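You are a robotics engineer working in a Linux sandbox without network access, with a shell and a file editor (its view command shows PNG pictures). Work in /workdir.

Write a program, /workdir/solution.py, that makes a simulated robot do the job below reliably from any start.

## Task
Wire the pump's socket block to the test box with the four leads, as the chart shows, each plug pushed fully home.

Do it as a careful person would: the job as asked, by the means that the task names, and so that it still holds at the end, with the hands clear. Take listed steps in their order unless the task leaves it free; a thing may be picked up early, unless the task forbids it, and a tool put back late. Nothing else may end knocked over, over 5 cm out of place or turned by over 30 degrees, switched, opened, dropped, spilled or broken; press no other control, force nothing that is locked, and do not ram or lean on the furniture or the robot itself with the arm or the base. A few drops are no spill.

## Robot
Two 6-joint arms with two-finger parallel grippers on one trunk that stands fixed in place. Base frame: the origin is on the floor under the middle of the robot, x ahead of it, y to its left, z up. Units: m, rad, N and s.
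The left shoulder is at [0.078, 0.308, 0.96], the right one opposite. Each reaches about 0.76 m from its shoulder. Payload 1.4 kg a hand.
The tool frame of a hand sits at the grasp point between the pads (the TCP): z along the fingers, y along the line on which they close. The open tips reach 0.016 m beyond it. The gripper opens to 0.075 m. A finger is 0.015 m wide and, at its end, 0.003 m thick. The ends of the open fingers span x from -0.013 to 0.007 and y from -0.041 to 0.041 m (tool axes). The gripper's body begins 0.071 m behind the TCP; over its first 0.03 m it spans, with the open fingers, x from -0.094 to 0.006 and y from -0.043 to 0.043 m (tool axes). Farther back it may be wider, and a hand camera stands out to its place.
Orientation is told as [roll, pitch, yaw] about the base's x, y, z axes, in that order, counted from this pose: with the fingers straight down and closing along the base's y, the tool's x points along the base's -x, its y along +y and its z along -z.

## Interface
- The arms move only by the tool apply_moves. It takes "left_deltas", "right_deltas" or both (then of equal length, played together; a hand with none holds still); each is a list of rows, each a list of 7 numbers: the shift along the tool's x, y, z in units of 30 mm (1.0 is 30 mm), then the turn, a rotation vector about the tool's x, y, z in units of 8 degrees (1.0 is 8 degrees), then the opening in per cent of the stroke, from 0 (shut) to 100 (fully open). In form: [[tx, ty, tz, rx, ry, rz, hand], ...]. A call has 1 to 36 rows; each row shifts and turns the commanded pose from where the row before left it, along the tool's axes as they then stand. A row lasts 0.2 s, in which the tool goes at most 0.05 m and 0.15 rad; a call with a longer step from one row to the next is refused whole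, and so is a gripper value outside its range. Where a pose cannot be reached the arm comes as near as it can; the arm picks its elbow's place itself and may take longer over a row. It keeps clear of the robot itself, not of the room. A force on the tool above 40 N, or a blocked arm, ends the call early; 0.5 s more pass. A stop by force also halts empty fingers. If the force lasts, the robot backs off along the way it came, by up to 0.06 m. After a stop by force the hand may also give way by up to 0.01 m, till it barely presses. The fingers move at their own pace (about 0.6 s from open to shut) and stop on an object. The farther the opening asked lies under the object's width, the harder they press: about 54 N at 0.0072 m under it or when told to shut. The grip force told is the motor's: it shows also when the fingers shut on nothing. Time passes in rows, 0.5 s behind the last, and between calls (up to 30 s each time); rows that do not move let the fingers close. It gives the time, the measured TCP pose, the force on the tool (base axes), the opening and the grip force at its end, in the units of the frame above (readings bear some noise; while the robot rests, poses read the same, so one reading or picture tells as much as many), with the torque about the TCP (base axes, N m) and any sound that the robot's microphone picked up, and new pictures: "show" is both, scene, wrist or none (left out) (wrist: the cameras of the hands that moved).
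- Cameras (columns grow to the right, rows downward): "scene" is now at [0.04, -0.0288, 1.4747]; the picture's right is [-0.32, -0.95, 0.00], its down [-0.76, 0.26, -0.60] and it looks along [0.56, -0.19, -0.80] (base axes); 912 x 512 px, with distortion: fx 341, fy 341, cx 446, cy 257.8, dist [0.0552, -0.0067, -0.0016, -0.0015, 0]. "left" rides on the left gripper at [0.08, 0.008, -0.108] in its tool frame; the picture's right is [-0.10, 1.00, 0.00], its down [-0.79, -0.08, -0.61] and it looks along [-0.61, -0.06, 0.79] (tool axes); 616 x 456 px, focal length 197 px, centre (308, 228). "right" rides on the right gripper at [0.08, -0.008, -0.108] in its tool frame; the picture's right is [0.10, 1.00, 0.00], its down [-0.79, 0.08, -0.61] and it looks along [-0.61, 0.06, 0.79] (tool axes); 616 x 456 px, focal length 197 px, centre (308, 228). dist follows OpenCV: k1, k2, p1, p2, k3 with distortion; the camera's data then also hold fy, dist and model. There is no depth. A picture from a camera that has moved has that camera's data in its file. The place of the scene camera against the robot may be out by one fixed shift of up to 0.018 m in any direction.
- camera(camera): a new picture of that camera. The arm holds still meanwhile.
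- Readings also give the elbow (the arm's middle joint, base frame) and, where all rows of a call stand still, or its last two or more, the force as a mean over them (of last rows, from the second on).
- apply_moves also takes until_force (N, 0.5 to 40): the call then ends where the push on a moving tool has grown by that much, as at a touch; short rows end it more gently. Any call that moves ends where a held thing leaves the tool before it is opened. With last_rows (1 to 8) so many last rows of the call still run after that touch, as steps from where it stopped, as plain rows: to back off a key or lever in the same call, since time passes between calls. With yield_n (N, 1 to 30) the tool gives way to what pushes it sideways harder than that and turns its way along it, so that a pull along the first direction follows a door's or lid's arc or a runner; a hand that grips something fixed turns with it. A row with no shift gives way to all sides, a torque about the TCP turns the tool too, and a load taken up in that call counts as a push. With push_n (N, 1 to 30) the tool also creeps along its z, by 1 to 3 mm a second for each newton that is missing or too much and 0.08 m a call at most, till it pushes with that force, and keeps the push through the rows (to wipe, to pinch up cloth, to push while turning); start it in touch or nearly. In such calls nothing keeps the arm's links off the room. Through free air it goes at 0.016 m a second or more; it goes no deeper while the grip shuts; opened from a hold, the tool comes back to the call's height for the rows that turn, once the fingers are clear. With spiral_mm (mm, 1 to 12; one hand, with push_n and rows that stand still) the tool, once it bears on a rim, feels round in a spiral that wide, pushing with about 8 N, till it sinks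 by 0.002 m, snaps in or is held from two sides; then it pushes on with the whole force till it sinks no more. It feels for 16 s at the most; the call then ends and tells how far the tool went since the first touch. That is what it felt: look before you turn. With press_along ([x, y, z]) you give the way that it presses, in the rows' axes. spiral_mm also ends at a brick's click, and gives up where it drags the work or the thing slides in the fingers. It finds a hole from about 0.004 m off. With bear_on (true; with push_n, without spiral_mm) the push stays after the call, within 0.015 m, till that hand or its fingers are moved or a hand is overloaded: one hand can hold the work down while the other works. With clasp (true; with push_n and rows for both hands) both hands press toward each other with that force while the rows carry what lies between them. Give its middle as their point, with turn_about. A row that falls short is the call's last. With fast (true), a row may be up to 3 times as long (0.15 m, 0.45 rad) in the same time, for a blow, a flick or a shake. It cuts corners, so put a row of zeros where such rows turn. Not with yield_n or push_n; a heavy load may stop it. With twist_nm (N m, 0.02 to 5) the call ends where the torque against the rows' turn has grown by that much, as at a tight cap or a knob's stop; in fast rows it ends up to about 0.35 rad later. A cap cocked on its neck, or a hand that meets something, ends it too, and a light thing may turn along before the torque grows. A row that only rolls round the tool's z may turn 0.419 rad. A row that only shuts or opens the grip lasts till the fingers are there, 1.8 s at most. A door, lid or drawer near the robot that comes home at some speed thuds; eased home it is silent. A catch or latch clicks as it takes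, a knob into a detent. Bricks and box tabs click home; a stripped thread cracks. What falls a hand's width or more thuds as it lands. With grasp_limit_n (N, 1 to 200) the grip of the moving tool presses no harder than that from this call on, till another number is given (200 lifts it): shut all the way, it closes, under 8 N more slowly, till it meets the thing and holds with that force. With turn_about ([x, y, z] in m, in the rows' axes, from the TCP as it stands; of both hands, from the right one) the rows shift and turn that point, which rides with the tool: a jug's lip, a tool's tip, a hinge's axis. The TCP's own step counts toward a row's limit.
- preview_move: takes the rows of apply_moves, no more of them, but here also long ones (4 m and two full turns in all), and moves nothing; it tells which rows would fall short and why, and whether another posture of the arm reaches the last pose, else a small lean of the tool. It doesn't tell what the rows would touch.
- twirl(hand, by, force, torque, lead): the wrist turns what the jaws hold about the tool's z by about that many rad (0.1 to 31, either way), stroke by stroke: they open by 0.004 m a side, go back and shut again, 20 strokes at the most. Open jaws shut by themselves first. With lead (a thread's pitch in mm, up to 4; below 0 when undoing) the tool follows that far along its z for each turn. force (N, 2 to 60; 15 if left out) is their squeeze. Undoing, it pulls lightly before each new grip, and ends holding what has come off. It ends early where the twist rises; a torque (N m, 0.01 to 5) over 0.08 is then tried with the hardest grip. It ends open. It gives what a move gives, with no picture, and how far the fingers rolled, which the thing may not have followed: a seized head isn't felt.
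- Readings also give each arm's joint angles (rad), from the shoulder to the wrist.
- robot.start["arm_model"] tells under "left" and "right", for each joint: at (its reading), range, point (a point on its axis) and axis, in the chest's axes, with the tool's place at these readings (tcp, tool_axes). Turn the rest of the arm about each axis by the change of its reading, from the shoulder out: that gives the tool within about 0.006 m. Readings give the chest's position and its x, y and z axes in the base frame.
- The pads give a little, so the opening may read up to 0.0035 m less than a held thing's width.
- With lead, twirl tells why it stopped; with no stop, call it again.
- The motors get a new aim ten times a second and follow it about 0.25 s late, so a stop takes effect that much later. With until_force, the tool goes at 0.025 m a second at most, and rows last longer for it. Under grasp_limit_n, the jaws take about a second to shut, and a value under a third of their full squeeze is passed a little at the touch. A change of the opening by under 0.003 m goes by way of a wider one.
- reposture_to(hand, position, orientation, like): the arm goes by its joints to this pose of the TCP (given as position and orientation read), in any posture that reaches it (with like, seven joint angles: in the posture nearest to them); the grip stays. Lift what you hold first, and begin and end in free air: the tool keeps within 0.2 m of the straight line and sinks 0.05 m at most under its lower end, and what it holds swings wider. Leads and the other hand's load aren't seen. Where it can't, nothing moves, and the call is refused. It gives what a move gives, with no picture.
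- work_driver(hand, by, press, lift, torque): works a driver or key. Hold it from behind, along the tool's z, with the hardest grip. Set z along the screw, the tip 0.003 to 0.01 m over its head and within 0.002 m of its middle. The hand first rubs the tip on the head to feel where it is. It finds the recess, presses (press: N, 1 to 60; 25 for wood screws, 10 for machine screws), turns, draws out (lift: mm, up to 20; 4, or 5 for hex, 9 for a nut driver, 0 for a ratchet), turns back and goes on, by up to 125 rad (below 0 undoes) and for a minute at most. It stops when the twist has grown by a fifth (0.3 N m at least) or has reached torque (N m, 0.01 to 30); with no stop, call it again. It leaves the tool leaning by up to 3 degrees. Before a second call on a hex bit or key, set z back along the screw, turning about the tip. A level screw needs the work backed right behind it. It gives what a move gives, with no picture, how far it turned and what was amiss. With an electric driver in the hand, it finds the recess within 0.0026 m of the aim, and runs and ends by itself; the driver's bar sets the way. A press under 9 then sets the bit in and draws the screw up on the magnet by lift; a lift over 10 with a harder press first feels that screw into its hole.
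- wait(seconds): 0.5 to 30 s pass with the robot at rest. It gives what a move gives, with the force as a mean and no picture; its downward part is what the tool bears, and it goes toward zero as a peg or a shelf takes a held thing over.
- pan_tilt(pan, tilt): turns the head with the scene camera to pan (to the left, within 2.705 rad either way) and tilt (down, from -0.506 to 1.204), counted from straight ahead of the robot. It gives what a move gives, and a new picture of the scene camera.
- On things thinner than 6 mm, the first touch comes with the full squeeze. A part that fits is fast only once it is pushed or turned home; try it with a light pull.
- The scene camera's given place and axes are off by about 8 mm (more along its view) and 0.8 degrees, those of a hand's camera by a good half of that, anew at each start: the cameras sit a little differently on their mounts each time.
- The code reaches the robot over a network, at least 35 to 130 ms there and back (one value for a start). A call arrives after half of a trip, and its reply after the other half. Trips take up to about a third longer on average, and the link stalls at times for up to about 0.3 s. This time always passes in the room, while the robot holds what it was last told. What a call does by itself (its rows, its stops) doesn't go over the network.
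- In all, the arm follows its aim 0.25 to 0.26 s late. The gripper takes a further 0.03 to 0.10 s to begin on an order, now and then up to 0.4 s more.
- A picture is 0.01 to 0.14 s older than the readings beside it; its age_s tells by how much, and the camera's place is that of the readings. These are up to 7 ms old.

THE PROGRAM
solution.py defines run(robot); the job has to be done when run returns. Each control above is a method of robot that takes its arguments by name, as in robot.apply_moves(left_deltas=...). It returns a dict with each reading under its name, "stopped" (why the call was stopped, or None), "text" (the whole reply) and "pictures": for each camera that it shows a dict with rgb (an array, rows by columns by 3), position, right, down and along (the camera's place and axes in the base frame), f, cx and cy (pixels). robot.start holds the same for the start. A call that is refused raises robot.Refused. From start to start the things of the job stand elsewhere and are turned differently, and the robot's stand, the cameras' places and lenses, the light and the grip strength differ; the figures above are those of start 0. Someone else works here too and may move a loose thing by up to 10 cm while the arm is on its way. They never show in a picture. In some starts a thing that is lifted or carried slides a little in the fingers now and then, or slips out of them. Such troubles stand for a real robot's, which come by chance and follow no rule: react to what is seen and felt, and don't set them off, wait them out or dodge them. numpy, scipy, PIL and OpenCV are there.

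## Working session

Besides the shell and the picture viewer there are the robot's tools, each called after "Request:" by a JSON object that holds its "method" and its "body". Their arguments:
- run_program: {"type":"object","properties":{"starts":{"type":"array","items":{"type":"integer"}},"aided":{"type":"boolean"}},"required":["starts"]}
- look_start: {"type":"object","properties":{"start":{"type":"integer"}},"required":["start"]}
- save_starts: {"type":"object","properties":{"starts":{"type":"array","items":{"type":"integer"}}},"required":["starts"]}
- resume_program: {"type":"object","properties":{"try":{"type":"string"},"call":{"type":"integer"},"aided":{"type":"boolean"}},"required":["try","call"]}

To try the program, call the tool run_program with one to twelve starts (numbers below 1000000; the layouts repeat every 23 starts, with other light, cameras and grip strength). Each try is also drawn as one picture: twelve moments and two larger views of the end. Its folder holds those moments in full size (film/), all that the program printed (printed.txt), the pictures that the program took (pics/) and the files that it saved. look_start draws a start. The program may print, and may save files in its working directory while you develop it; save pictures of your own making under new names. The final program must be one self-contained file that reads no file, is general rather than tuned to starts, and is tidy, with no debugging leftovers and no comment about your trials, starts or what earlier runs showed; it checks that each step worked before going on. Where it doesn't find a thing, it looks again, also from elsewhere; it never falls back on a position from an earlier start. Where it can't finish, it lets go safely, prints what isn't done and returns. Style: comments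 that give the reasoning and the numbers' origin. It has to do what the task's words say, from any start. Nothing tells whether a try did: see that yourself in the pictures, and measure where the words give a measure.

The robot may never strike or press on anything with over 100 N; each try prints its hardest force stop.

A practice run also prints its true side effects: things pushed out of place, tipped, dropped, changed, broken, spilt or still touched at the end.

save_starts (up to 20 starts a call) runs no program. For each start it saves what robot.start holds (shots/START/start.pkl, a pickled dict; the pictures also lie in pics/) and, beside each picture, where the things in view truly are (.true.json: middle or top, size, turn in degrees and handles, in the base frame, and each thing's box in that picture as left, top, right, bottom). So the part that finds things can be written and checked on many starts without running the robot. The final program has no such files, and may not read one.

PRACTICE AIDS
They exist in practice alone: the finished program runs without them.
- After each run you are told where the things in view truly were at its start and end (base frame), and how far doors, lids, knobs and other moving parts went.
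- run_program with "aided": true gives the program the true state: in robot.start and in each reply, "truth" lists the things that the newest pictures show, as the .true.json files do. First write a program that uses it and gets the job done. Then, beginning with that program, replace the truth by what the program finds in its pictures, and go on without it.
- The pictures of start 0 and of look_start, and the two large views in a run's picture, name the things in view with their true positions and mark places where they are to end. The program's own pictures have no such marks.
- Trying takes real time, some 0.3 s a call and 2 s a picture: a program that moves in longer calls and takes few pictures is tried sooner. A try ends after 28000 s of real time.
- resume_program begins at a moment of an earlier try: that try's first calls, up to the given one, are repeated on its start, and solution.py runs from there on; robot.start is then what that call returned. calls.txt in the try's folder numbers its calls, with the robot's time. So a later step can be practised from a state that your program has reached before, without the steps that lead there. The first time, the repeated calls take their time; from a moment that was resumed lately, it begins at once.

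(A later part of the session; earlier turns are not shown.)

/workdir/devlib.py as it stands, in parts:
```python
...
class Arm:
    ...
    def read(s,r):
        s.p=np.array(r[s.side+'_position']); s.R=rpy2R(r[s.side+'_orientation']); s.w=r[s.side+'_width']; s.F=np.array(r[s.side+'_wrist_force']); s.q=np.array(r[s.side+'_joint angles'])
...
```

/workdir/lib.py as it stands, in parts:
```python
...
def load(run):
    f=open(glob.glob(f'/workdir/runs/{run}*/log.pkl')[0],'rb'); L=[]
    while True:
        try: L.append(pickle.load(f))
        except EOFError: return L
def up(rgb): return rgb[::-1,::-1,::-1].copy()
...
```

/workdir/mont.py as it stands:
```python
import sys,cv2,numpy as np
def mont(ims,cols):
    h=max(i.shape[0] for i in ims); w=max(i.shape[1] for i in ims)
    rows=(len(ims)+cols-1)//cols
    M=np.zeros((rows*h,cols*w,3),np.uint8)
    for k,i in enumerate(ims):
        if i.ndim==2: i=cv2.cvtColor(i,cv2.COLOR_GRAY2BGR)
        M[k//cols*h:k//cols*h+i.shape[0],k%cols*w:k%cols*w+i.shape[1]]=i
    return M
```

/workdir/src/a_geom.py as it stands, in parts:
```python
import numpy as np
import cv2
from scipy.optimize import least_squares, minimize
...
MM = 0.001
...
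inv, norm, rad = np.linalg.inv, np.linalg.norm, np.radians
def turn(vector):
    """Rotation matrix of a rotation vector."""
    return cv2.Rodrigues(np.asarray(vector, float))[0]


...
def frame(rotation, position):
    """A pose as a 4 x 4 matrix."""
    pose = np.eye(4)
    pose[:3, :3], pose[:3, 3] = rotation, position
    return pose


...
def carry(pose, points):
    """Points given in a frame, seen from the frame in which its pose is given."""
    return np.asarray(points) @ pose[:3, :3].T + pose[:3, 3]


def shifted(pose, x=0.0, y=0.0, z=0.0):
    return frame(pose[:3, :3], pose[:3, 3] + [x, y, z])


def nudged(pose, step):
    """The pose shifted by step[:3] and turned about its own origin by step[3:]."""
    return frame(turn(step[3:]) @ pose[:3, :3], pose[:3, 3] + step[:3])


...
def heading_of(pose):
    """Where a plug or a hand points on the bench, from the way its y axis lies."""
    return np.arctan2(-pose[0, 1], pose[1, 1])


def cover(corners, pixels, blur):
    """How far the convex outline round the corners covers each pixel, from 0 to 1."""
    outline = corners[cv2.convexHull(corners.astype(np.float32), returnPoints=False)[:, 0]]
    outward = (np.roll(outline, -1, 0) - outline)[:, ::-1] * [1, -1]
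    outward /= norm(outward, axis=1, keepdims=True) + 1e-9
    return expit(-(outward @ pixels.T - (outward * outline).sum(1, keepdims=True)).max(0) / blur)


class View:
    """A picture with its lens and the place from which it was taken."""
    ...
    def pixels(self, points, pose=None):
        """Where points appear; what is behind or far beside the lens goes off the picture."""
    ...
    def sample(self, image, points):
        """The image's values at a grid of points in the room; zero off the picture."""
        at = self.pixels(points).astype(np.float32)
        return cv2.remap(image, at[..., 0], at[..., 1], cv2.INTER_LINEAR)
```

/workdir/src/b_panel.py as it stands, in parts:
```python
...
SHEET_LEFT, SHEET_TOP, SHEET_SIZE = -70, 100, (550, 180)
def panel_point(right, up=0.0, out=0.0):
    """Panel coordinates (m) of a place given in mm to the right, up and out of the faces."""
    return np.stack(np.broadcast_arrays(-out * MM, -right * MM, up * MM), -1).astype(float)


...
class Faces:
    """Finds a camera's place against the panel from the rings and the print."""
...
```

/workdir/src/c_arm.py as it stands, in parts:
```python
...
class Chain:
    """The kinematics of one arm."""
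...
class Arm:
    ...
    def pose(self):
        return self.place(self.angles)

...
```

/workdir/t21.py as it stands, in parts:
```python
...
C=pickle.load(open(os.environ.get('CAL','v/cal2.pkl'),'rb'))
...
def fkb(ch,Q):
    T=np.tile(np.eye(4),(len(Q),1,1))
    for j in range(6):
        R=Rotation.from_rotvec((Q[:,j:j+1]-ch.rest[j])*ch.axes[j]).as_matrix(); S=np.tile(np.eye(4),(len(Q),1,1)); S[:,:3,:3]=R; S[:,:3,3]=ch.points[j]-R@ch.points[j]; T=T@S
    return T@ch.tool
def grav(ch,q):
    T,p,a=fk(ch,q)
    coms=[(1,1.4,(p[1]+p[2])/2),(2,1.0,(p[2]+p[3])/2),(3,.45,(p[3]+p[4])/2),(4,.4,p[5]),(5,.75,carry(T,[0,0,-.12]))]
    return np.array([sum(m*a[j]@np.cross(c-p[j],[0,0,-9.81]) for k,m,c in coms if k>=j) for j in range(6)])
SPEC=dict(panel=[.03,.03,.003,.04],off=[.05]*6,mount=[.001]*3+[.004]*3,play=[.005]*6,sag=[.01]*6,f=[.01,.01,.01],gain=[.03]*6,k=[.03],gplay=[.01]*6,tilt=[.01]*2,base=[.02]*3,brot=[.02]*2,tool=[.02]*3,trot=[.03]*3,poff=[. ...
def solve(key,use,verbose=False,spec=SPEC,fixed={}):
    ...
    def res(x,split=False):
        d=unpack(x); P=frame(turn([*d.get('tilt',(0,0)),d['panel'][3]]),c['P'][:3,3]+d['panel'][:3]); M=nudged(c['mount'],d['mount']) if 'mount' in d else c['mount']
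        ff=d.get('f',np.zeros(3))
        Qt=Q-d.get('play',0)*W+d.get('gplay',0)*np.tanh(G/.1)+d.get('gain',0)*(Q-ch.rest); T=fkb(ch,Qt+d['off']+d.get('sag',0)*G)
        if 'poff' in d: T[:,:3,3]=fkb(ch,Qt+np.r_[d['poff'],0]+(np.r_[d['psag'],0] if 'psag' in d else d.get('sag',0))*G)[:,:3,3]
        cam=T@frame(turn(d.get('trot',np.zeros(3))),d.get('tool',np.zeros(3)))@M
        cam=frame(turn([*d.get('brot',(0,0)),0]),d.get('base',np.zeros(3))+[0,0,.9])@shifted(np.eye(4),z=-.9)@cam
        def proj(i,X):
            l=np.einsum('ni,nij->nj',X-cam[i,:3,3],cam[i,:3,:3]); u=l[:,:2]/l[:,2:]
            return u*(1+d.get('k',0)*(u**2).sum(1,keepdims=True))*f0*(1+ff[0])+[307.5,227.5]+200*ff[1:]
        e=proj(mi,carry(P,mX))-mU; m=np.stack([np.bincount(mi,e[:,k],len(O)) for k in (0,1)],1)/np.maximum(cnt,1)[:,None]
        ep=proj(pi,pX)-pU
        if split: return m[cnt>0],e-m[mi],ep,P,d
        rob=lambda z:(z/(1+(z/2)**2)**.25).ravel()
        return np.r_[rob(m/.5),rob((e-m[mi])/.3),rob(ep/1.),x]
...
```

```bash
cd /workdir; python3 - <<'E'
from t21 import *
S=dict(SPEC); S['brot']=[.04]*2; S['mount']=[.003]*3+[.008]*3; S['panel']=[.03,.03,.0005,.04]; S['base']=[.03]*3
for use in (['play','sag'],['play','sag','f'],['play','sag','trot'],['play','sag','gain']):
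  print(use)
  for key in C:
    if key!=('016_start4','right'): solve(key,['panel','off','mount','plugs','base','brot']+use,True,S)
E
```

```text
['play', 'sag']
start2 l cost 368 rms mean [0.64 0.49] shape 0.28 plug [1.58 2.  ] P [490.27 135.56 785.41] 5.5
     off[  1.2 -24.5  11.5  -1.7   2.3  35.2] mount[ -4.1  -0.7   0.6 -12.6   3.8  -0.6] play[ 2.3  0.3  0.1 -0.8  0.5  0.6] sag[  0.    1.4   2.7  13.2  17.5 -19.7] base[ 3.3  0.  -3.3] brot[-0.4 -9.8]
start2 r cost 234 rms mean [0.63 0.53] shape 0.25 plug [0.13 0.29] P [495.91 133.   784.5 ] -6.3
     off[  8.9   9.9   4.4   7.8  50.4 -92.4] mount[-2.   0.2 -2.3  2.   5.7 -2.5] play[ 3.7  0.7 -0.1 -0.9 -0.4  0.3] sag[ 0.   0.6  2.1  3.9 16.2 -1.4] base[  4.6  12.  -11.5] brot[-10.1 -34.6]
start4 l cost 217 rms mean [1.12 0.49] shape 0.23 plug [1.08 1.23] P [491.23  83.59 784.99] 16.9
     off[  0.4  61.6 -27.9  21.1  11.7  16. ] mount[ -3.6  -0.5   1.3 -10.    9.3  -0.3] play[ 3.3  0.2  0.1 -0.5  1.1  0.9] sag[  0.   -0.5   3.5  10.   19.6 -17.3] base[4.7 1.3 4.1] brot[-21.6 -35.5]
start8 l cost 373 rms mean [0.99 0.75] shape 0.31 plug [1.81 2.37] P [483.53 135.43 785.48] -19.8
     off[ 32.5 -14.   -4.7 -55.3  48.4   4.4] mount[-1.8  0.2 -2.5  0.1 20.2 -0.4] play[ 3.1 -0.4  0.2  0.4  1.3  0.7] sag[ 0.   1.3  2.7  8.9 16.1 -9.2] base[-12.7   6.6   1.6] brot[ 1.6 -4.9]
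start8 r cost 242 rms mean [1.05 0.95] shape 0.28 plug [0.81 1.37] P [501.58 134.05 784.69] -16.2
     off[-21.6 -20.2  21.5  85.4  23.6  -3.9] mount[-2.6 -2.4 -0.7 -0.7 13.7  2.1] play[ 2.2  1.4  0.9  1.3  0.4 -0.8] sag[ 0.   2.   1.7  7.3 17.4 -0.7] base[27.5 19.6 -9.7] brot[ -6.7 -24.1]
['play', 'sag', 'f']
start2 l cost 360 rms mean [0.73 0.51] shape 0.27 plug [1.56 1.96] P [489.91 135.48 785.43] 5.5
     off[  1.7 -19.9   8.   -0.8   1.7  34.7] mount[ -3.5   0.3  -0.2 -12.1   2.4  -1.4] play[ 2.3  0.1 -0.1 -1.   0.5  0.5] sag[  0.    1.1   2.8  13.   17.1 -15.5] f[6.  3.2 1.5] base[ 2.4  0.5 -2.5] brot[-0.2 -9.2]
start2 r cost 226 rms mean [0.57 0.52] shape 0.24 plug [0.08 0.32] P [496.2  133.2  784.51] -6.2
     off[  8.5   9.6   4.8   7.8  49.5 -94. ] mount[-1.4 -0.4 -2.4  3.1  5.7 -2. ] play[ 3.6  0.8 -0.2 -1.  -0.5  0.4] sag[-0.   0.7  1.8  4.3 16.4 -2.5] f[ 4.1 -2.9 -1.8] base[  4.5  12.1 -10.7] brot[ -9.3 -33.2]
start4 l cost 215 rms mean [1.19 0.48] shape 0.23 plug [1.14 1.28] P [491.13  83.55 784.96] 17.8
     off[ -0.2  62.  -26.2  20.1  10.8  16.2] mount[ -3.3  -0.4   0.5 -10.7   7.9  -0.3] play[ 3.3  0.2  0.4 -0.3  1.1  0.8] sag[  0.   -0.5   3.3  10.   16.9 -16.1] f[3.6 0.1 1.6] base[4.7 1.1 4.6] brot[-21.8 -34.7]
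start8 l cost 327 rms mean [1.12 0.9 ] shape 0.27 plug [1.64 2.3 ] P [482.48 134.15 785.4 ] -14.5
     off[ 25.4 -11.   -5.  -55.   42.2   0.8] mount[ 0.4  2.1 -4.9 -2.5 19.6 -1.9] play[ 3.2 -0.1  0.4  0.5  1.1  0.8] sag[  0.    1.    1.9   8.   17.5 -16.4] f[15.   6.2  0.8] base[-14.9   3.5   1.9] brot[ 4.2 -2.9]
start8 r cost 229 rms mean [0.92 0.99] shape 0.26 plug [0.9  1.23] P [502.46 134.39 784.77] -18.1
     off[-24.1 -17.9  22.1  82.9  22.3  -6.3] mount[-1.3 -3.1 -1.1  0.8 15.3  2.6] play[ 2.5  1.5  0.6  1.6  0.4 -1.3] sag[-0.   1.9  1.6  7.1 23.7 -5.2] f[ 6.6 -4.4 -5.7] base[27.2 20.6 -7.8] brot[ -5.3 -22. ]
['play', 'sag', 'trot']
start2 l cost 366 rms mean [0.64 0.49] shape 0.28 plug [1.58 2.  ] P [490.26 135.58 785.43] 5.5
     off[  1.2 -24.7  11.7  -1.8   2.2  25.1] mount[-3.5  0.1  1.1 -1.  -1.7 -1. ] play[ 2.3  0.4  0.1 -0.8  0.5  0.6] sag[  0.    1.4   2.7  13.2  17.5 -20.1] base[ 3.3  0.1 -3.3] brot[-0.6 -9.9] trot[-11.8   5.6  -9.7]
start2 r cost 233 rms mean [0.64 0.54] shape 0.25 plug [0.13 0.29] P [495.9  132.97 784.5 ] -6.3
     off[  8.8   9.9   4.5   7.7  50.3 -71.2] mount[-1.2 -0.7 -1.7  0.6 -1.4 -1.1] play[ 3.7  0.7 -0.1 -0.9 -0.4  0.3] sag[ 0.   0.6  2.1  3.9 16.5 -1.6] base[  4.7  12.  -11.5] brot[-10.  -34.7] trot[  1.6   7.2 -22.6]
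start4 l cost 215 rms mean [1.12 0.49] shape 0.23 plug [1.09 1.23] P [491.26  83.6  785.  ] 16.8
     off[  0.5  61.8 -28.1  21.1  11.7  10.7] mount[-2.7  0.2  2.1 -1.  -0.1 -0.7] play[ 3.3  0.2  0.1 -0.5  1.1  0.9] sag[  0.   -0.5   3.5  10.   19.6 -17.5] base[4.7 1.4 4.1] brot[-21.8 -35.6] trot[-9.1  9.5 -4.9]
start8 l cost 370 rms mean [1.   0.75] shape 0.31 plug [1.81 2.37] P [483.56 135.43 785.48] -19.9
     off[ 32.7 -13.9  -4.4 -55.6  48.6   3. ] mount[ 0.2  0.1 -1.  -0.   1.  -0.2] play[ 3.1 -0.4  0.2  0.4  1.3  0.7] sag[ 0.   1.3  2.7  9.  16.3 -9.6] base[-12.7   6.6   1.6] brot[ 1.5 -5. ] trot[ 0.3 19.5 -1.7]
start8 r cost 240 rms mean [1.05 0.95] shape 0.28 plug [0.82 1.37] P [501.62 134.05 784.69] -16.2
     off[-21.7 -20.3  21.7  85.2  23.8  -9.1] mount[-1.3 -2.   0.3  1.3  0.3  1.6] play[ 2.2  1.4  0.9  1.3  0.4 -0.8] sag[-0.   2.   1.7  7.5 17.7 -1.3] base[27.5 19.6 -9.8] brot[ -6.7 -24.3] trot[-2.2 13.8  5.6]
['play', 'sag', 'gain']
start2 l cost 284 rms mean [0.8  0.34] shape 0.23 plug [1.36 2.16] P [490.54 137.3  785.1 ] 6.2
     off[  4.9 -21.9  34.9 -11.9   6.   38.9] mount[-5.4 -1.2 -0.1 -9.6 -0.8 -0.3] play[ 2.8  0.   0.1 -1.6  0.3  0.3] sag[ -0.    1.9  -0.1  -2.1 -19.5  -4.6] gain[ -1.6 -23.9 -19.2 -21.4 -19.   -0.9] base[ 5.1  2.5 -6.4] brot[ -1.5 -14.3]
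start2 r cost 213 rms mean [0.66 0.47] shape 0.23 plug [0.12 0.28] P [496.67 132.56 784.5 ] -9.1
     off[ 13.6  -3.1  -3.9  18.7  52.6 -91. ] mount[-2.7  0.3 -1.3  1.6  2.6 -2.5] play[ 3.5  0.7 -0.2 -0.9 -0.4  0.4] sag[-0.   4.3  0.5  2.2 -3.9 -2. ] gain[ -6.  -27.    2.5  -2.7 -12.4   0.7] base[  1.8  11.7 -12.7] brot[ -9.4 -37.6]
start4 l cost 170 rms mean [0.7  0.47] shape 0.20 plug [0.82 1.2 ] P [492.28  86.3  784.91] 21.5
     off[ 5.5 53.7  7.8  6.2 16.1 21.6] mount[ -4.9  -1.   -0.3 -11.8   5.8  -0. ] play[ 3.3 -0.   0.9 -0.3  1.5  0.7] sag[  0.    1.1  -0.7   3.2 -17.8 -17.4] gain[ -7.5 -30.1 -20.3 -16.8 -16.9  -2.7] base[7.7 1.9 1.7] brot[-24.  -37.2]
start8 l cost 261 rms mean [1.37 0.76] shape 0.23 plug [1.49 1.94] P [483.45 134.59 784.94] -12.8
     off[ 22.7  10.1  18.3 -90.2  42.4   5.8] mount[-4.6  0.1 -3.4 -5.4 16.9 -0.6] play[ 3.2  0.6 -0.2 -1.2  0.4  0.6] sag[ -0.   -3.3   3.7 -11.6 -15.8  -5.9] gain[  4.   10.7 -26.4 -30.1 -13.6  -4.4] base[-12.4   2.3  -1.3] brot[ 4.1 -6. ]
start8 r cost 208 rms mean [0.92 1.04] shape 0.24 plug [0.89 1.75] P [502.86 133.72 784.95] -23.7
     off[-20.  -33.7  44.3 100.3  25.9   5.3] mount[-2.7 -0.4 -1.  -1.4 11.8  0.5] play[ 2.1  1.7  1.7  1.2 -0.2 -1.3] sag[ -0.    6.8  -5.7  19.8   0.1 -16. ] gain[ -8.6 -44.4   3.1  16.3 -12.9  -7.2] base[ 23.2  19.8 -11. ] brot[ -6.2 -27.1]
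```

```bash
cd /workdir; python3 - <<'E'
s=open('t21.py').read()
s=s.replace("psag=[.01]*5)","psag=[.01]*5,scale=[.02,.02],blk=[.003]*3)")
s=s.replace("carry(P,mX))","carry(P,mX*(1+np.r_[0,d.get('scale',[0,0])])+(mX[:,1:2]>-.17)*d.get('blk',0)))")
open('t21.py','w').write(s)
E
python3 - <<'E'
from t21 import *
S=dict(SPEC); S['brot']=[.04]*2; S['mount']=[.003]*3+[.008]*3; S['panel']=[.03,.03,.002,.04]; S['base']=[.03]*3
for use in (['play','sag','scale'],['play','sag','scale','blk','f'],):
  print(use)
  for key in C:
    if key!=('016_start4','right'): solve(key,['panel','off','mount','plugs','base','brot']+use,True,S)
E
```

```text
['play', 'sag', 'scale']
start2 l cost 292 rms mean [0.45 0.54] shape 0.24 plug [1.51 1.71] P [491.12 135.93 785.66] -4.3
     off[11.5  3.5 -0.2 -1.1  3.2 34.5] mount[ -1.6  -0.7   0.1 -10.9   1.4  -0.4] play[ 2.2 -0.  -0.  -1.1  0.3  0.4] sag[  0.    0.4   1.   14.7  18.1 -11.8] base[1.3 6.5 3.3] brot[-1.9 -6.1] scale[17.4 23.8]
start2 r cost 225 rms mean [0.65 0.54] shape 0.24 plug [0.13 0.31] P [496.11 132.73 784.56] -6.1
     off[  8.3   7.6   4.9   7.9  50.7 -92.6] mount[-2.1  0.2 -2.5  1.3  5.7 -2.4] play[ 3.7  0.6 -0.2 -0.9 -0.4  0.3] sag[ 0.   0.7  2.3  3.4 15.9 -1. ] base[  5.5  12.3 -10.3] brot[-10.8 -31. ] scale[-0.7  5.7]
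start4 l cost 166 rms mean [0.76 0.66] shape 0.20 plug [0.72 1.01] P [492.61  85.33 785.35] 18.0
     off[  1.7  54.2 -15.1  17.8  11.9  17.8] mount[ -1.8  -0.4  -0.9 -11.3   8.7  -0.2] play[ 3.2  0.2  0.1 -1.1  1.8  0.5] sag[ 0.  -0.4  1.9  9.1 12.5 -8.1] base[5.6 1.1 8.1] brot[-18.3 -26.8] scale[19.9 24.6]
start8 l cost 286 rms mean [0.53 0.79] shape 0.26 plug [1.57 2.54] P [485.76 133.87 786.07] -5.9
     off[ 19.    5.   -9.3 -60.4  43.3   1.6] mount[-0.8  1.1 -3.6 -5.1 18.9 -1.1] play[ 2.9  0.1  0.2 -0.2  1.2  1. ] sag[  0.    0.8   1.   10.1  13.  -16.5] base[-16.8  -0.7   8.5] brot[1.  0.7] scale[17.4 24.6]
start8 r cost 235 rms mean [1.01 1.01] shape 0.27 plug [0.82 1.21] P [501.35 135.32 786.01] -15.5
     off[-21.8 -17.2  18.5  86.2  24.4  -5. ] mount[-2.3 -2.5 -1.2 -1.6 13.2  2.2] play[ 2.3  1.4  0.6  1.3  0.2 -0.8] sag[ 0.   1.9  1.5  7.3 17.1 -1.1] base[26.4 19.6 -6.3] brot[ -6.5 -19.4] scale[4.3 9.6]
['play', 'sag', 'scale', 'blk', 'f']
start2 l cost 262 rms mean [0.43 0.48] shape 0.23 plug [1.41 1.72] P [489.95 136.02 786.26] -3.9
     off[14.   3.4 -0.7  0.5  3.2 35.3] mount[-1.8 -1.1 -0.8 -9.9  0.5 -0. ] play[ 2.3  0.  -0.  -1.   0.3  0.4] sag[ 0.   0.4  1.1 13.4 15.9 -8.4] f[ 1.9 -1.7  2.8] base[1.7 8.3 3.3] brot[-3.1 -5.7] scale[15.7 24.1] blk[ 0.9  0.1 -0.5]
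start2 r cost 200 rms mean [0.5  0.49] shape 0.22 plug [0.05 0.35] P [496.38 131.62 784.61] -6.7
     off[  8.5   4.8   5.2   9.5  49.2 -92.8] mount[-1.8 -0.2 -3.1  3.5  4.1 -2.1] play[ 3.6  0.7 -0.2 -1.  -0.3  0.3] sag[ 0.   0.8  2.2  3.4 13.2 -0. ] f[ 6.1 -2.8  0.7] base[  5.9  12.3 -10. ] brot[-10.9 -29. ] scale[-4.6  4. ] blk[ 0.3  0.7 -0.4]
start4 l cost 162 rms mean [0.74 0.61] shape 0.20 plug [0.72 0.99] P [492.3   85.03 785.58] 18.1
     off[  1.6  51.9 -14.7  18.   11.6  17.4] mount[ -1.8  -0.6  -1.1 -10.9   8.8  -0.1] play[ 3.2  0.2  0.1 -0.9  1.7  0.5] sag[-0.  -0.4  2.   8.7 12.3 -8.9] f[-0.3 -0.7  0.2] base[5.8 1.1 7.5] brot[-18.1 -26.7] scale[18.3 24. ] blk[ 0.3  0.2 -0.2]
start8 l cost 254 rms mean [0.47 0.66] shape 0.24 plug [1.49 2.4 ] P [483.57 134.2  787.59] -5.4
     off[ 21.2   3.8  -7.7 -60.5  42.7   0.5] mount[-1.   1.6 -5.  -4.2 18.1 -1.6] play[ 3.   0.2  0.1 -0.3  0.8  0.8] sag[  0.    0.8   1.2   8.4  12.2 -12.3] f[6.6 2.8 2.9] base[-16.7   1.3   8.4] brot[-1.1  0. ] scale[13.2 19.9] blk[ 1.4 -0.1 -0.8]
start8 r cost 215 rms mean [0.84 0.91] shape 0.26 plug [0.71 1.2 ] P [501.27 134.08 786.29] -16.8
     off[-23.3 -17.4  18.5  87.5  22.6  -5.3] mount[-1.4 -2.5 -2.2  0.6 12.6  2.1] play[ 2.6  1.5  0.5  1.5  0.4 -1.1] sag[-0.   1.9  1.3  6.9 18.1  0.4] f[ 8.2 -2.7 -2.7] base[26.2 20.  -5.8] brot[ -5.8 -17.2] scale[-1.   5.9] blk[ 0.6  0.8 -0.4]
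```

```bash
cd /workdir; grep -E "relax plug|touch plug" runs/013_start0/notes.txt | cut -c1-150
```

```text
       touch plug [-26.5 -44.    3.5] -1.0 90 [0.779, 0.796] tcp [-46.9 -44.5  13.7] tilt 44.0 0.0124
       relax plug [-12.5 -43.    0.5] -1.0 90 [0.777, 0.793] tcp [-33.2 -43.1  10.9] tilt 43.8 0.0123
       touch plug [-26.5   0.    3.5] -1.0 90 [0.779, 0.796] tcp [-45.1  -1.4  13.4] tilt 44.0 0.0123
       relax plug [-12.5   2.    0.5] -1.0 91 [0.775, 0.794] tcp [-32.1   0.8  10. ] tilt 44.1 0.0117
       touch plug [ -25.5 -213.     6.5] 3.0 105 [0.777, 0.806] tcp [ -48.4 -209.5   14. ] tilt 43.4 0.0117
       relax plug [ -25.5 -218.    -2.5] 4.0 106 [0.767, 0.797] tcp [ -48.7 -213.8    4.8] tilt 43.7 0.0115
       touch plug [ -25.5 -294.     5.5] 4.0 104 [0.776, 0.803] tcp [ -49.7 -287.9   11. ] tilt 43.5 0.0115
       relax plug [ -25.5 -296.     1.5] 5.0 104 [0.772, 0.8] tcp [ -49.7 -289.9    7.5] tilt 43.4 0.0115
```

```bash
cd /workdir; cat > t22.py <<'E'
from t21 import *
from scipy.sparse import lil_matrix
keys=[k for k in C if k!=('016_start4','right')]
F=Faces(); mids=[]
for l,r,b,t in F.marks:
    c0,c1=(round((v-SHEET_LEFT)*2) for v in (l,r)); r0,r1=(round((SHEET_TOP-v)*2) for v in (t,b)); mids.append(F.grid[r0:r1,c0:c1].mean((0,1)))
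mids=np.array(mids); NM=len(mids)
spec=dict(panel=[.03,.03,.04],off=[.05]*6,mount=[.002]*3+[.008]*3,base=[.03]*3,brot=[.03]*2)
gspec=dict(play=[.005]*6,sag=[.01]*6,f=[.01],ly=[.01]*NM,lz=[.003]*NM,blk=[.003],pz=[.003])
def unpack(x,spec):
    d={};i=0
    for k,s in spec.items(): d[k]=x[i:i+len(s)]*s; i+=len(s)
    return d
n=sum(map(len,spec.values())); ng=sum(map(len,gspec.values())); Ds=[]
for key in keys:
    c=C[key]; ch=Chain.__new__(Chain); ch.__dict__=c['chain']; O=[o for o in c['obs'] if o['marks'] is not None or o.get('plugs')]
    mi=np.concatenate([[i]*len(o['marks'][0]) for i,o in enumerate(O) if o['marks'] is not None]); mX=np.concatenate([o['marks'][0] for o in O if o['marks'] is not None]); mU=np.concatenate([o['marks'][1] for o in O if o['marks'] is not None])
    pi,pX,pU=[np.array(z) for z in zip(*[(i,p,px) for i,o in enumerate(O) for p,px,a,_ in o.get('plugs',[])])]
    Ds.append((c,ch,np.array([grav(ch,o['q']) for o in O]),np.array([o['q'] for o in O]),np.array([o['way'] for o in O]),mi,norm(mX[:,None]-mids,axis=2).argmin(1),mU,pi,pX,pU,np.bincount(mi,minlength=len(O))))
def res(x,split=False):
    g=unpack(x[:ng],gspec); X=mids+np.c_[(mids[:,1]>-.17)*g['blk'],g['ly']-g['ly'][0],g['lz']]; out=[x]; info=[]
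    for k,(c,ch,G,Q,W,mi,mk,mU,pi,pX,pU,cnt) in enumerate(Ds):
        d=unpack(x[ng+k*n:ng+k*n+n],spec); P=frame(turn([0,0,d['panel'][2]]),c['P'][:3,3]+np.r_[d['panel'][:2],g['pz']])
        cam=frame(turn([*d['brot'],0]),d['base']+[0,0,.9])@shifted(np.eye(4),z=-.9)@fkb(ch,Q+d['off']-g['play']*W+g['sag']*G)@nudged(c['mount'],d['mount'])
        def proj(i,X):
            l=np.einsum('ni,nij->nj',X-cam[i,:3,3],cam[i,:3,:3]); return l[:,:2]/l[:,2:]*196.6*(1+g['f'])+[307.5,227.5]
        e=proj(mi,carry(P,X[mk]))-mU; m=np.stack([np.bincount(mi,e[:,k],len(Q)) for k in (0,1)],1)/np.maximum(cnt,1)[:,None]; ep=proj(pi,pX)-pU
        rob=lambda z:(z/(1+(z/2)**2)**.25).ravel()
        out+=[rob(m/.5),rob((e-m[mi])/.2),rob(ep)]; info.append((d,P,m[cnt>0],e-m[mi],ep))
    return (g,X,info) if split else np.concatenate(out)
fit=least_squares(res,np.zeros(ng+n*len(keys))+1e-3,method='lm',max_nfev=6000)
g,X,info=res(fit.x,True)
for k in ('play','sag','f','blk','pz'): print(k,g[k]*1000)
for a,b in zip(mids,X): print(a[1:]*[-1000,1000],b[1:]*[-1000,1000],(b-a)[1:]*[-1000,1000])
for key,(d,P,m,e,ep) in zip(keys,info):
    print(key,np.sqrt((m**2).mean(0)),'%.2f'%np.sqrt((e**2).mean()),np.sqrt((ep**2).mean(0)),P[:3,3]*1000,'\n   ',' '.join(f'{k}{(x*1000).round(1)}' for k,x in d.items()))
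E
time python3 t22.py
```

```text
play [ 3.06  0.87  0.18 -0.55  0.6   0.35]
sag [-0.    0.85  1.29  8.17 14.16 -4.99]
f [1.05]
blk [0.07]
pz [1.73]
[ 0.   -0.25] [ 0.   -1.74] [-0.   -1.49]
[44.   -0.25] [44.85 -1.46] [ 0.85 -1.21]
[88.   -0.25] [89.99 -1.19] [ 1.99 -0.94]
[132.    -0.25] [134.78  -0.94] [ 2.78 -0.69]
[211.5   -0.25] [215.06  -0.4 ] [ 3.56 -0.15]
[251.5   -0.25] [255.13  -0.15] [3.63 0.1 ]
[291.5   -0.25] [295.1    0.12] [3.6  0.37]
[331.5   -0.25] [335.04   0.37] [3.54 0.62]
[371.5   -0.25] [375.12   0.65] [3.62 0.9 ]
[411.5   -0.25] [415.08   0.91] [3.58 1.16]
[43.75 20.  ] [44.37 19.5 ] [ 0.62 -0.5 ]
[87.75 20.  ] [89.7  19.52] [ 1.95 -0.48]
[132.25  20.  ] [134.6   19.87] [ 2.35 -0.13]
[211.25  20.  ] [215.22  20.35] [3.97 0.35]
[250.5  20. ] [254.28  20.55] [3.78 0.55]
[290.75  20.  ] [295.02  20.9 ] [4.27 0.9 ]
[ 50.5 -27.5] [ 51.69 -29.11] [ 1.19 -1.61]
[ 81.  -27.5] [ 82.41 -28.7 ] [ 1.41 -1.2 ]
[272.25 -28.5 ] [276.07 -28.24] [3.82 0.26]
[299.  -28.5] [303.09 -28.  ] [4.09 0.5 ]
[340.  -28.5] [344.97 -27.67] [4.97 0.83]
[328.75  56.  ] [333.34  57.61] [4.59 1.61]
[392.  56.] [397.33  57.98] [5.33 1.98]
('016_start2', 'left') [0.5  0.43] 0.10 [1.65 1.55] [491.48 136.66 786.23] 
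    panel[ -0.2 -14.   -7.4] off[ 9.3 -4.   4.6  0.8  4.5 34.4] mount[-2.2 -0.4 -1.  -8.5  2.5 -0.3] base[ 1.1  6.  -2.4] brot[ -5.5 -15.9]
('016_start2', 'right') [0.34 0.38] 0.09 [0.23 0.34] [497.07 138.23 786.23] 
    panel[  5.4 -12.4 -12.3] off[ 14.6  16.2  -1.   10.8  49.1 -87.6] mount[-1.7  0.4 -0.8  6.6  4.4 -2.8] base[ 2.5 11.6 -5.3] brot[-10.7 -31.1]
('016_start4', 'left') [0.72 0.47] 0.12 [0.78 0.93] [492.85  84.74 786.23] 
    panel[-12.   28.2  10.4] off[-4.3  0.4  7.9 22.1 11.3 14.2] mount[-1.4 -0.8 -1.4 -9.   9.   1. ] base[ 6.  -3.  -2.9] brot[ -6.6 -21.9]
('016_start8', 'left') [0.47 0.6 ] 0.11 [1.47 2.24] [485.87 135.78 786.23] 
    panel[-10.6   0.4 -25.3] off[ 29.9   4.   -4.2 -61.4  44.3   0.9] mount[-2.   0.3 -3.5 -1.9 18.4 -0.9] base[-16.6   6.7   3.2] brot[ -3.6 -10.7]
('016_start8', 'right') [0.87 0.91] 0.18 [0.64 1.85] [503.12 139.93 786.23] 
    panel[  6.6   4.5 -29.4] off[-27.4  -0.4   5.   92.4  19.   -3.2] mount[-2.  -0.9 -0.8  4.4 11.3  1.8] base[21.6 22.3 -5.2] brot[ -8.7 -17.6]
real	0m26.648s
user	0m26.245s
sys	0m0.318s
```

```bash
cd /workdir
python3 - <<'E'
from t21 import *
F=Faces(); acc=[]
ys=[0,44,88,132,211.5,251.5,291.5,331.5,371.5,411.5]; yn=[0,45,90,135,215,255,295,335,375,415]
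k=5; rows,cols=np.indices((110*k,500*k)); grid=panel_point(-40+(cols+.5)/k,70-(rows+.5)/k); S=np.zeros((110*k,500*k)); W=S+1e-9
for key,c in C.items():
    for o in c['obs']:
        if o['marks'] is None: continue
        v=View.__new__(View); v.__dict__=dict(c['view']); v.rgb=o['rgb']
        X,U=o['marks']; X=X.copy(); ring=np.abs(X[:,2])<.005
        if ring.sum()<7: continue
        dy=np.interp(-X[:,1]*1000,ys,np.array(yn)-ys); X[:,1]-=dy/1000; X[~ring,2]*=1.018
        f=least_squares(lambda x:((v.pixels(X,nudged(o['pose'],x))-U)*np.where(ring,1,.3)[:,None]).ravel(),np.zeros(6)); v.pose=nudged(o['pose'],f.x)
        d=grid-v.pose[:3,3]; w=(d[...,0]/norm(d,axis=2)**2)**6*v.sample(np.ones((456,616),np.float32),grid)
        im=v.sample(v.rgb[...,0].astype(np.float32),grid); S+=w*im; W+=w
im=np.clip(S/W*1.5,0,255).astype(np.uint8); im=np.dstack([im]*3)
for y in range(-40,460,10): 
    cv2.line(im,((y+40)*k,0),((y+40)*k,im.shape[0]),(0,90,0),1); cv2.putText(im,str(y),((y+40)*k+1,12),0,.4,(0,255,255))
for z in range(-40,70,10): cv2.line(im,(0,(70-z)*k),(im.shape[1],(70-z)*k),(0,90,0),1)
np.save('v/sheet.npy',S/W)
cv2.imwrite('v/a.png',np.r_[im[:,:1250],im[:,1250:]])
E
```

```text
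(no output)
```

View /workdir/v/a.png

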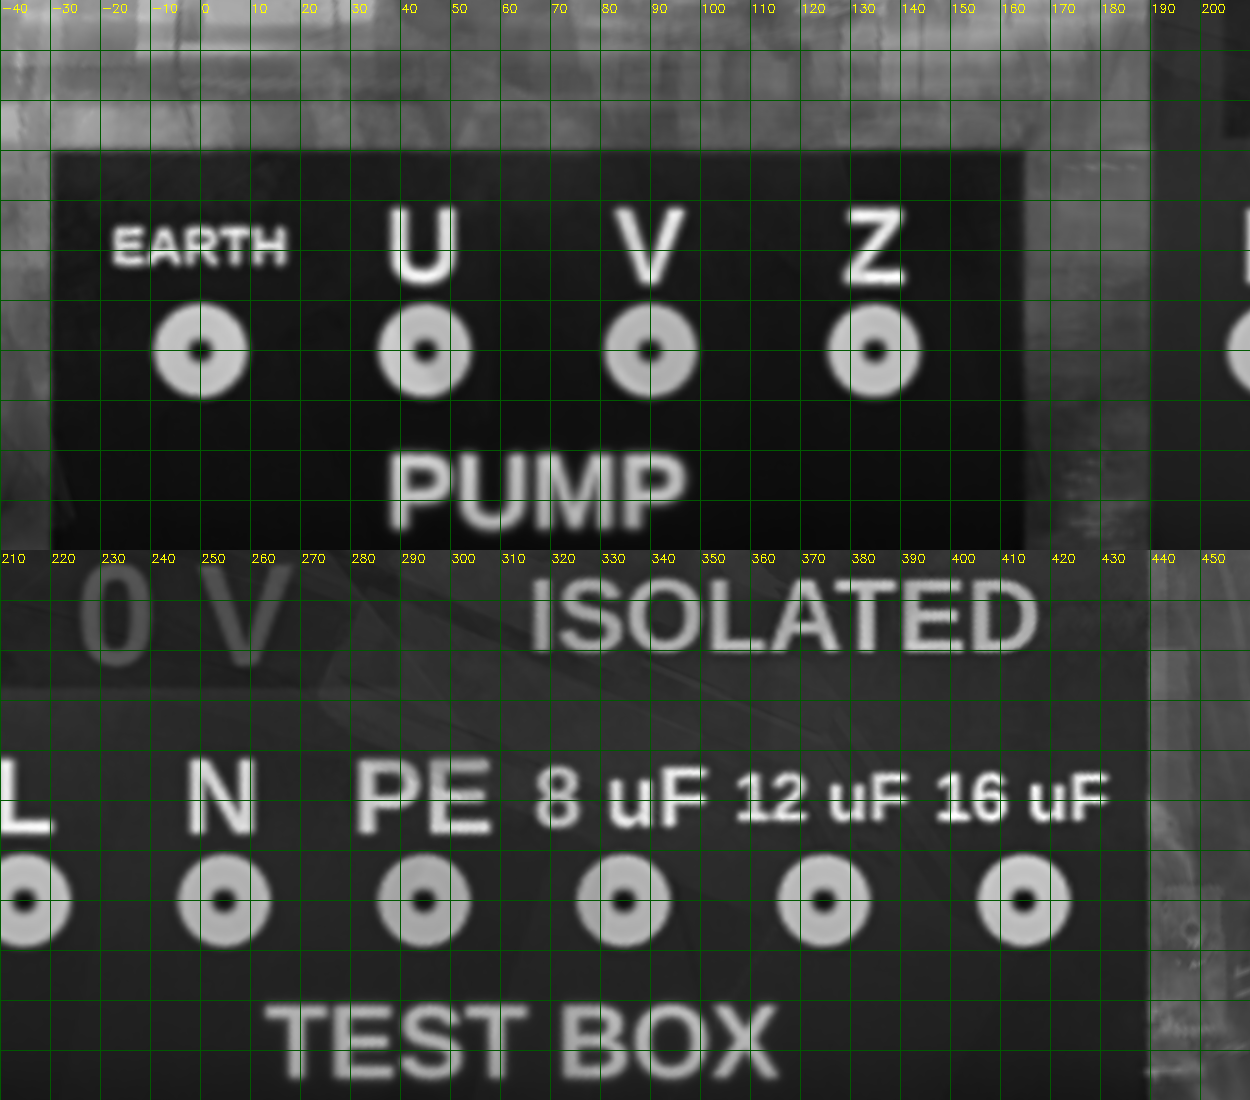

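```bash
cd /workdir; cat > src/b_panel.py <<'E'


# ---------------------------------------------------------------- the socket panel
# The pump's block and the test box stand side by side with their faces in one plane.
# Panel frame: origin in the EARTH socket, x into the sockets, y to the left, z up.
# Figures are measured on straightened close-ups, in mm to the right of EARTH and above it.
BENCH_Z, SOCKET_Z = 0.740, 0.785
SOCKETS = {"EARTH": 0, "U": 45, "V": 90, "Z": 135,
           "L": 215, "N": 255, "PE": 295, "8 uF": 335, "12 uF": 375, "16 uF": 415}
RING_RADIUS, HOLE_RADIUS = 9.4, 2.4
# The print on the faces, a landmark a line: its middle's height, its size, its letters and their edges.
PRINT = [(20.7, 7.8, "EARTH", (-17.7, -11.4, -10.8, -3.2, -2.8, 4.2, 4.2, 10.4, 10.9, 17.6)),
         (20.7, 14.8, "U", (38.2, 51.2)), (20.7, 14.8, "V", (83.0, 96.8)), (20.7, 14.8, "Z", (129.0, 141.0)),
         (20.7, 14.8, "L", (209.5, 221.0)), (20.7, 14.8, "N", (248.0, 261.0)),
         (20.7, 14.8, "PE", (281.8, 293.6, 296.2, 308.3)),
         (20.6, 11.8, "8uF", (317.3, 326.0, 332.3, 340.6, 342.8, 351.6)),
         (20.5, 9.6, "12uF", (357.5, 364.2, 364.8, 371.5, 376.3, 383.0, 384.6, 392.0)),
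         (20.5, 9.6, "16uF", (397.5, 404.2, 404.8, 411.5, 416.3, 423.0, 424.6, 432.0)),
         (-28.1, 14.8, "PU", (38.2, 50.0, 52.3, 65.0)), (-28.1, 14.8, "MP", (67.5, 82.4, 85.3, 97.0)),
         (-28.3, 14.4, "TE", (263.2, 275.2, 277.0, 288.7)), (-28.3, 14.4, "ST", (290.3, 302.5, 303.4, 315.3)),
         (-28.3, 14.4, "BOX", (322.8, 335.0, 336.6, 351.0, 352.2, 365.8)),
         (57.0, 14.4, "ISO", (316.8, 320.0, 322.0, 334.5, 336.0, 350.2)),
         (57.0, 14.4, "TED", (378.0, 390.0, 391.0, 402.7, 405.0, 417.5))]
# Pen strokes of each letter, as digit pairs on a grid from 0 to 8, left to right and bottom to top.
STROKES = {"U": "08 02 20 60 82 88", "V": "08 40 88", "Z": "08 88 00 80", "L": "08 00 80",
           "N": "00 08 80 88", "P": "00 08 68 87 85 53 03", "E": "88 08 04 74 04 00 80",
           "M": "00 08 40 88 80", "T": "08 88 48 40", "S": "87 58 28 06 15 73 82 60 30 01",
           "B": "00 08 58 76 54 04 54 82 60 00", "O": "30 02 06 38 58 86 82 50 30",
           "X": "00 88 44 08 80", "I": "40 48", "D": "00 08 48 86 82 40 00", "A": "00 48 80 72 12",
           "R": "00 08 68 86 54 04 44 80", "H": "00 08 04 84 88 80", "F": "88 08 04 74 04 00",
           "u": "06 01 30 82 86 80", "1": "06 48 40 00 80", "2": "06 28 68 86 00 80",
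           "6": "77 48 16 02 30 60 82 65 04", "8": "44 06 28 68 86 44 02 20 60 82 44"}
SHEET_LEFT, SHEET_TOP, SHEET_SIZE = -70, 100, (550, 180)


def panel_point(right, up=0.0, out=0.0):
    """Panel coordinates (m) of a place given in mm to the right, up and out of the faces."""
    return np.stack(np.broadcast_arrays(-out * MM, -right * MM, up * MM), -1).astype(float)


def draw_faces(scale):
    """The bright print of the faces, with scale pixels a mm, and the boxes round its landmarks."""
    fine = 8
    sheet = np.zeros((SHEET_SIZE[1] * fine, SHEET_SIZE[0] * fine), np.uint8)

    def at(right, up):
        return round((right - SHEET_LEFT) * fine - 0.5), round((SHEET_TOP - up) * fine - 0.5)

    marks = []
    for right in SOCKETS.values():
        cv2.circle(sheet, at(right, 0), round(RING_RADIUS * fine), 255, -1)
        cv2.circle(sheet, at(right, 0), round(HOLE_RADIUS * fine), 0, -1)
        marks.append((right - 12, right + 12, -12, 11.5))
    for middle, size, letters, edges in PRINT:
        pen = 0.185 * size
        for letter, left, right in zip(letters, edges[::2], edges[1::2]):
            line = [at(left + pen / 2 + int(a) / 8 * (right - left - pen), middle + (int(b) / 8 - 0.5) * (size - pen))
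                    for a, b in STROKES[letter].split()]
            cv2.polylines(sheet, [np.array(line)], False, 255, round(pen * fine))
        marks.append((edges[0] - 1.5, edges[-1] + 1.5, middle - 9.5, middle + 9.5))
    size = (round(SHEET_SIZE[0] * scale), round(SHEET_SIZE[1] * scale))
    return cv2.resize(sheet, size, interpolation=cv2.INTER_AREA).astype(np.float32), marks


def peak(scores):
    """The best score of a match and its (column, row), refined by a parabola."""
    row, column = np.unravel_index(np.argmax(scores), scores.shape)
    if not (0 < row < scores.shape[0] - 1 and 0 < column < scores.shape[1] - 1):
        return 0.0, np.array([column, row], float)
    spot = [index + 0.5 * (a - c) / min(a - 2 * b + c, -1e-9) for index, (a, b, c) in
            ((column, scores[row, column - 1:column + 2]), (row, scores[row - 1:row + 2, column]))]
    return scores[row, column], np.array(spot)


class Faces:
    """Finds a camera's place against the panel from the rings and the print."""
    SCALE = 2

    def __init__(self):
        sheet, self.marks = draw_faces(self.SCALE)
        self.sheet = cv2.GaussianBlur(sheet, (0, 0), 0.8 * self.SCALE)
        rows, columns = np.indices(sheet.shape)
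        self.grid = panel_point(SHEET_LEFT + (columns + 0.5) / self.SCALE, SHEET_TOP - (rows + 0.5) / self.SCALE)
        self.filled = {}  # the sockets that hold a plug, with its colour

    def straighten(self, view, pose):
        at = view.pixels(self.grid, pose).astype(np.float32)
        # White and yellow print is bright in red; the faces and the green bench are dark in it.
        return cv2.remap(view.rgb[..., 0].astype(np.float32), at[..., 0], at[..., 1], cv2.INTER_CUBIC)

    def matches(self, flat, reach, least):
        """For each landmark, its scores over all shifts up to reach (mm)."""
        n = round(reach * self.SCALE)
        for (left, right, bottom, top), socket in zip_longest(self.marks, SOCKETS):
            c0, c1 = (round((v - SHEET_LEFT) * self.SCALE) for v in (left, right))
            r0, r1 = (round((SHEET_TOP - v) * self.SCALE) for v in (top, bottom))
            window = flat[r0 - n:r1 + n, c0 - n:c1 + n]
            scores = cv2.matchTemplate(window, self.sheet[r0:r1, c0:c1], cv2.TM_CCOEFF_NORMED)
            if socket not in self.filled and window.std() > 5 and scores.max() > least:
                yield self.grid[r0:r1, c0:c1].mean((0, 1)), scores

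    def locate(self, view, shift, tilt):
        """The camera's pose in the panel frame, the landmarks that agree with it, and their pixels.

        shift (m) and tilt (rad) tell how far view.pose may be out.
        """
        nothing = view.pose, np.zeros((0, 3)), np.zeros((0, 2))
        reach = min(30, round(3 * shift / MM))
        maps = [s for _, s in self.matches(self.straighten(view, view.pose), reach, 0.6)]
        if len(maps) < 3:
            return nothing
        # The shift that most landmarks vote for; the slack lets them differ by perspective.
        votes = sum(cv2.GaussianBlur(cv2.dilate(np.maximum(s - 0.5, 0), np.ones((11, 11))), (0, 0), 3) for s in maps)
        column, row = peak(votes)[1] / self.SCALE - reach
        step = np.r_[-panel_point(column, -row), 0, 0, 0]
        for reach in (8, 4, 2.5):
            pose = nudged(view.pose, step)
            model, seen = [], []
            for middle, scores in self.matches(self.straighten(view, pose), reach, 0.7):
                score, spot = peak(scores)
                column, row = spot / self.SCALE - reach
                if score > (0.9 if abs(middle[2]) < 0.005 else 0.8) - 0.02 * (reach - 2.5):
                    model.append(middle)
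                    seen.append(view.pixels(middle + panel_point(column, -row), pose))
            if len(model) < 3:
                return nothing
            model, seen = np.array(model), np.array(seen)

            def misfit(x, noise=0.2 * reach / 2.5):
                return np.r_[softened((view.pixels(model, nudged(view.pose, x)) - seen) / noise), x[:3] / shift, x[3:] / tilt]

            step = least_squares(misfit, step, x_scale=0.01).x
        pose = nudged(view.pose, step)
        agree = norm(view.pixels(model, pose) - seen, axis=1) < 0.7
        return pose, model[agree], seen[agree]

    def search(self, view):
        """The panel's pose on the bench as a distant view shows it, and how well it matches."""
        sheet = cv2.GaussianBlur(self.sheet, (0, 0), 1.5 * self.SCALE)[130:280:4, 80:1020:4]
        model = self.grid[130:280:4, 80:1020:4]
        red = view.rgb[..., 0].astype(np.float32)

        def placed(x):
            return frame(turn([0, 0, x[2]]), [x[0], x[1], SOCKET_Z])

        rows, columns = np.indices((110, 620))
        wall = panel_point(2.0 * columns - 620, 110 - 2.0 * rows)
        found = []
        for ahead in np.arange(0.40, 0.66, 0.05):
            for heading in np.radians(np.arange(-24, 25, 3)):
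                plane = placed([ahead, 0, heading])
                scores = cv2.matchTemplate(view.sample(red, carry(plane, wall)), sheet, cv2.TM_CCOEFF_NORMED)
                row, column = np.unravel_index(np.argmax(scores), scores.shape)
                middle = panel_point(200.0)
                ray = carry(plane, wall[row, column] - model[0, 0] + middle) - view.pose[:3, 3]
                spot = view.pose[:3, 3] + ray * (SOCKET_Z - view.pose[2, 3]) / ray[2] - plane[:3, :3] @ middle
                found.append((scores[row, column], spot[0], spot[1], heading))

        def mismatch(x):
            return -cv2.matchTemplate(view.sample(red, carry(placed(x), model)), sheet, cv2.TM_CCOEFF_NORMED)[0, 0]

        first = np.array(max(found)[1:])
        simplex = first + np.r_[[np.zeros(3)], np.diag([0.004, 0.004, 0.02])]
        best = minimize(mismatch, first, method="Nelder-Mead", options={"initial_simplex": simplex, "xatol": 2e-4})
        return placed(best.x), -best.fun
E
python3 - <<'E'
s=open('/workdir/src/a_geom.py').read()
s=s.replace("import numpy as np\n","from itertools import product, zip_longest\n\nimport numpy as np\n",1)
s=s.replace('def cover(','''def softened(misses):
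    """Misses, in units of their noise, such that outliers pull less in a least-squares fit."""
    return (misses / (1 + (misses / 2) ** 2) ** 0.25).ravel()


def cover(''')
open('/workdir/src/a_geom.py','w').write(s)
E
python3 - <<'E'
from lib import *
F=Faces(); S=np.load('v/sheet.npy').astype(np.float32); k=5
rows,cols=np.indices(F.sheet.shape); right=SHEET_LEFT+(cols+.5)/2; upv=SHEET_TOP-(rows+.5)/2
flat=cv2.remap(cv2.GaussianBlur(S,(0,0),1),((right+40)*k-.5).astype(np.float32),((70-upv)*k-.5).astype(np.float32),cv2.INTER_LINEAR)
for m,sc in F.matches(flat,2.5,.3):
    s,spot=peak(sc); print((m[1:]*[-1000,1000]),'%.2f'%s,(spot/2-2.5)*[1,-1])
for k in (0,5,16,19,30):
    s=pickle.load(open(f'shots/{k}/start.pkl','rb')); P,sc=F.search(View(s['pictures']['scene'])); print(k,P[:3,3]*1000,heading_of(P),sc)
E
```

```text
[ 0.   -0.25] 1.00 [0.08 0.  ]
[45.   -0.25] 1.00 [-0.09 -0.03]
[90.   -0.25] 1.00 [ 0.04 -0.02]
[135.    -0.25] 1.00 [-0.19 -0.04]
[215.    -0.25] 0.99 [-0.23 -0.  ]
[255.    -0.25] 0.99 [-0.2  -0.02]
[295.    -0.25] 0.99 [-0.25 -0.05]
[335.    -0.25] 0.99 [-0.28 -0.02]
[375.    -0.25] 0.99 [-0.26 -0.02]
[415.    -0.25] 0.99 [-0.28 -0.  ]
[ 0.  20.5] 0.95 [-0.1  -0.05]
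[44.5 20.5] 0.96 [-0.06  0.22]
[90.  20.5] 0.95 [0.03 0.15]
[135.   20.5] 0.98 [-0.24  0.1 ]
[215.25  20.5 ] 0.98 [0.22 0.01]
[254.5  20.5] 0.91 [-0.13 -0.06]
[295.25  20.5 ] 0.96 [ 0.06 -0.  ]
[334.5  20.5] 0.93 [-0.18 -0.14]
[374.75  20.5 ] 0.96 [-0.07  0.08]
[414.75  20.5 ] 0.95 [-0.06  0.04]
[ 51.5 -28. ] 0.97 [ 0.07 -0.12]
[ 82.25 -28.  ] 0.93 [-0.07  0.11]
[275.75 -28.5 ] 0.99 [ 0.08 -0.04]
[303.  -28.5] 0.98 [0.   0.03]
[344.5 -28.5] 0.92 [0.33 0.11]
[333.5  57. ] 0.95 [-0.02 -0.05]
[397.75  57.  ] 0.91 [-0.27 -0.14]
0 [507.   144.42 785.  ] 0.012709868146874111 0.7071770429611206
5 [487.7  129.38 785.  ] 0.015846888236356407 0.8605923652648926
16 [511.75  26.45 785.  ] -0.001737927366006527 0.6839160323143005
19 [492.07  37.38 785.  ] -0.006164548107366295 0.7275469899177551
30 [504.23 131.18 785.  ] 0.0072869557655883795 0.9084879755973816
```

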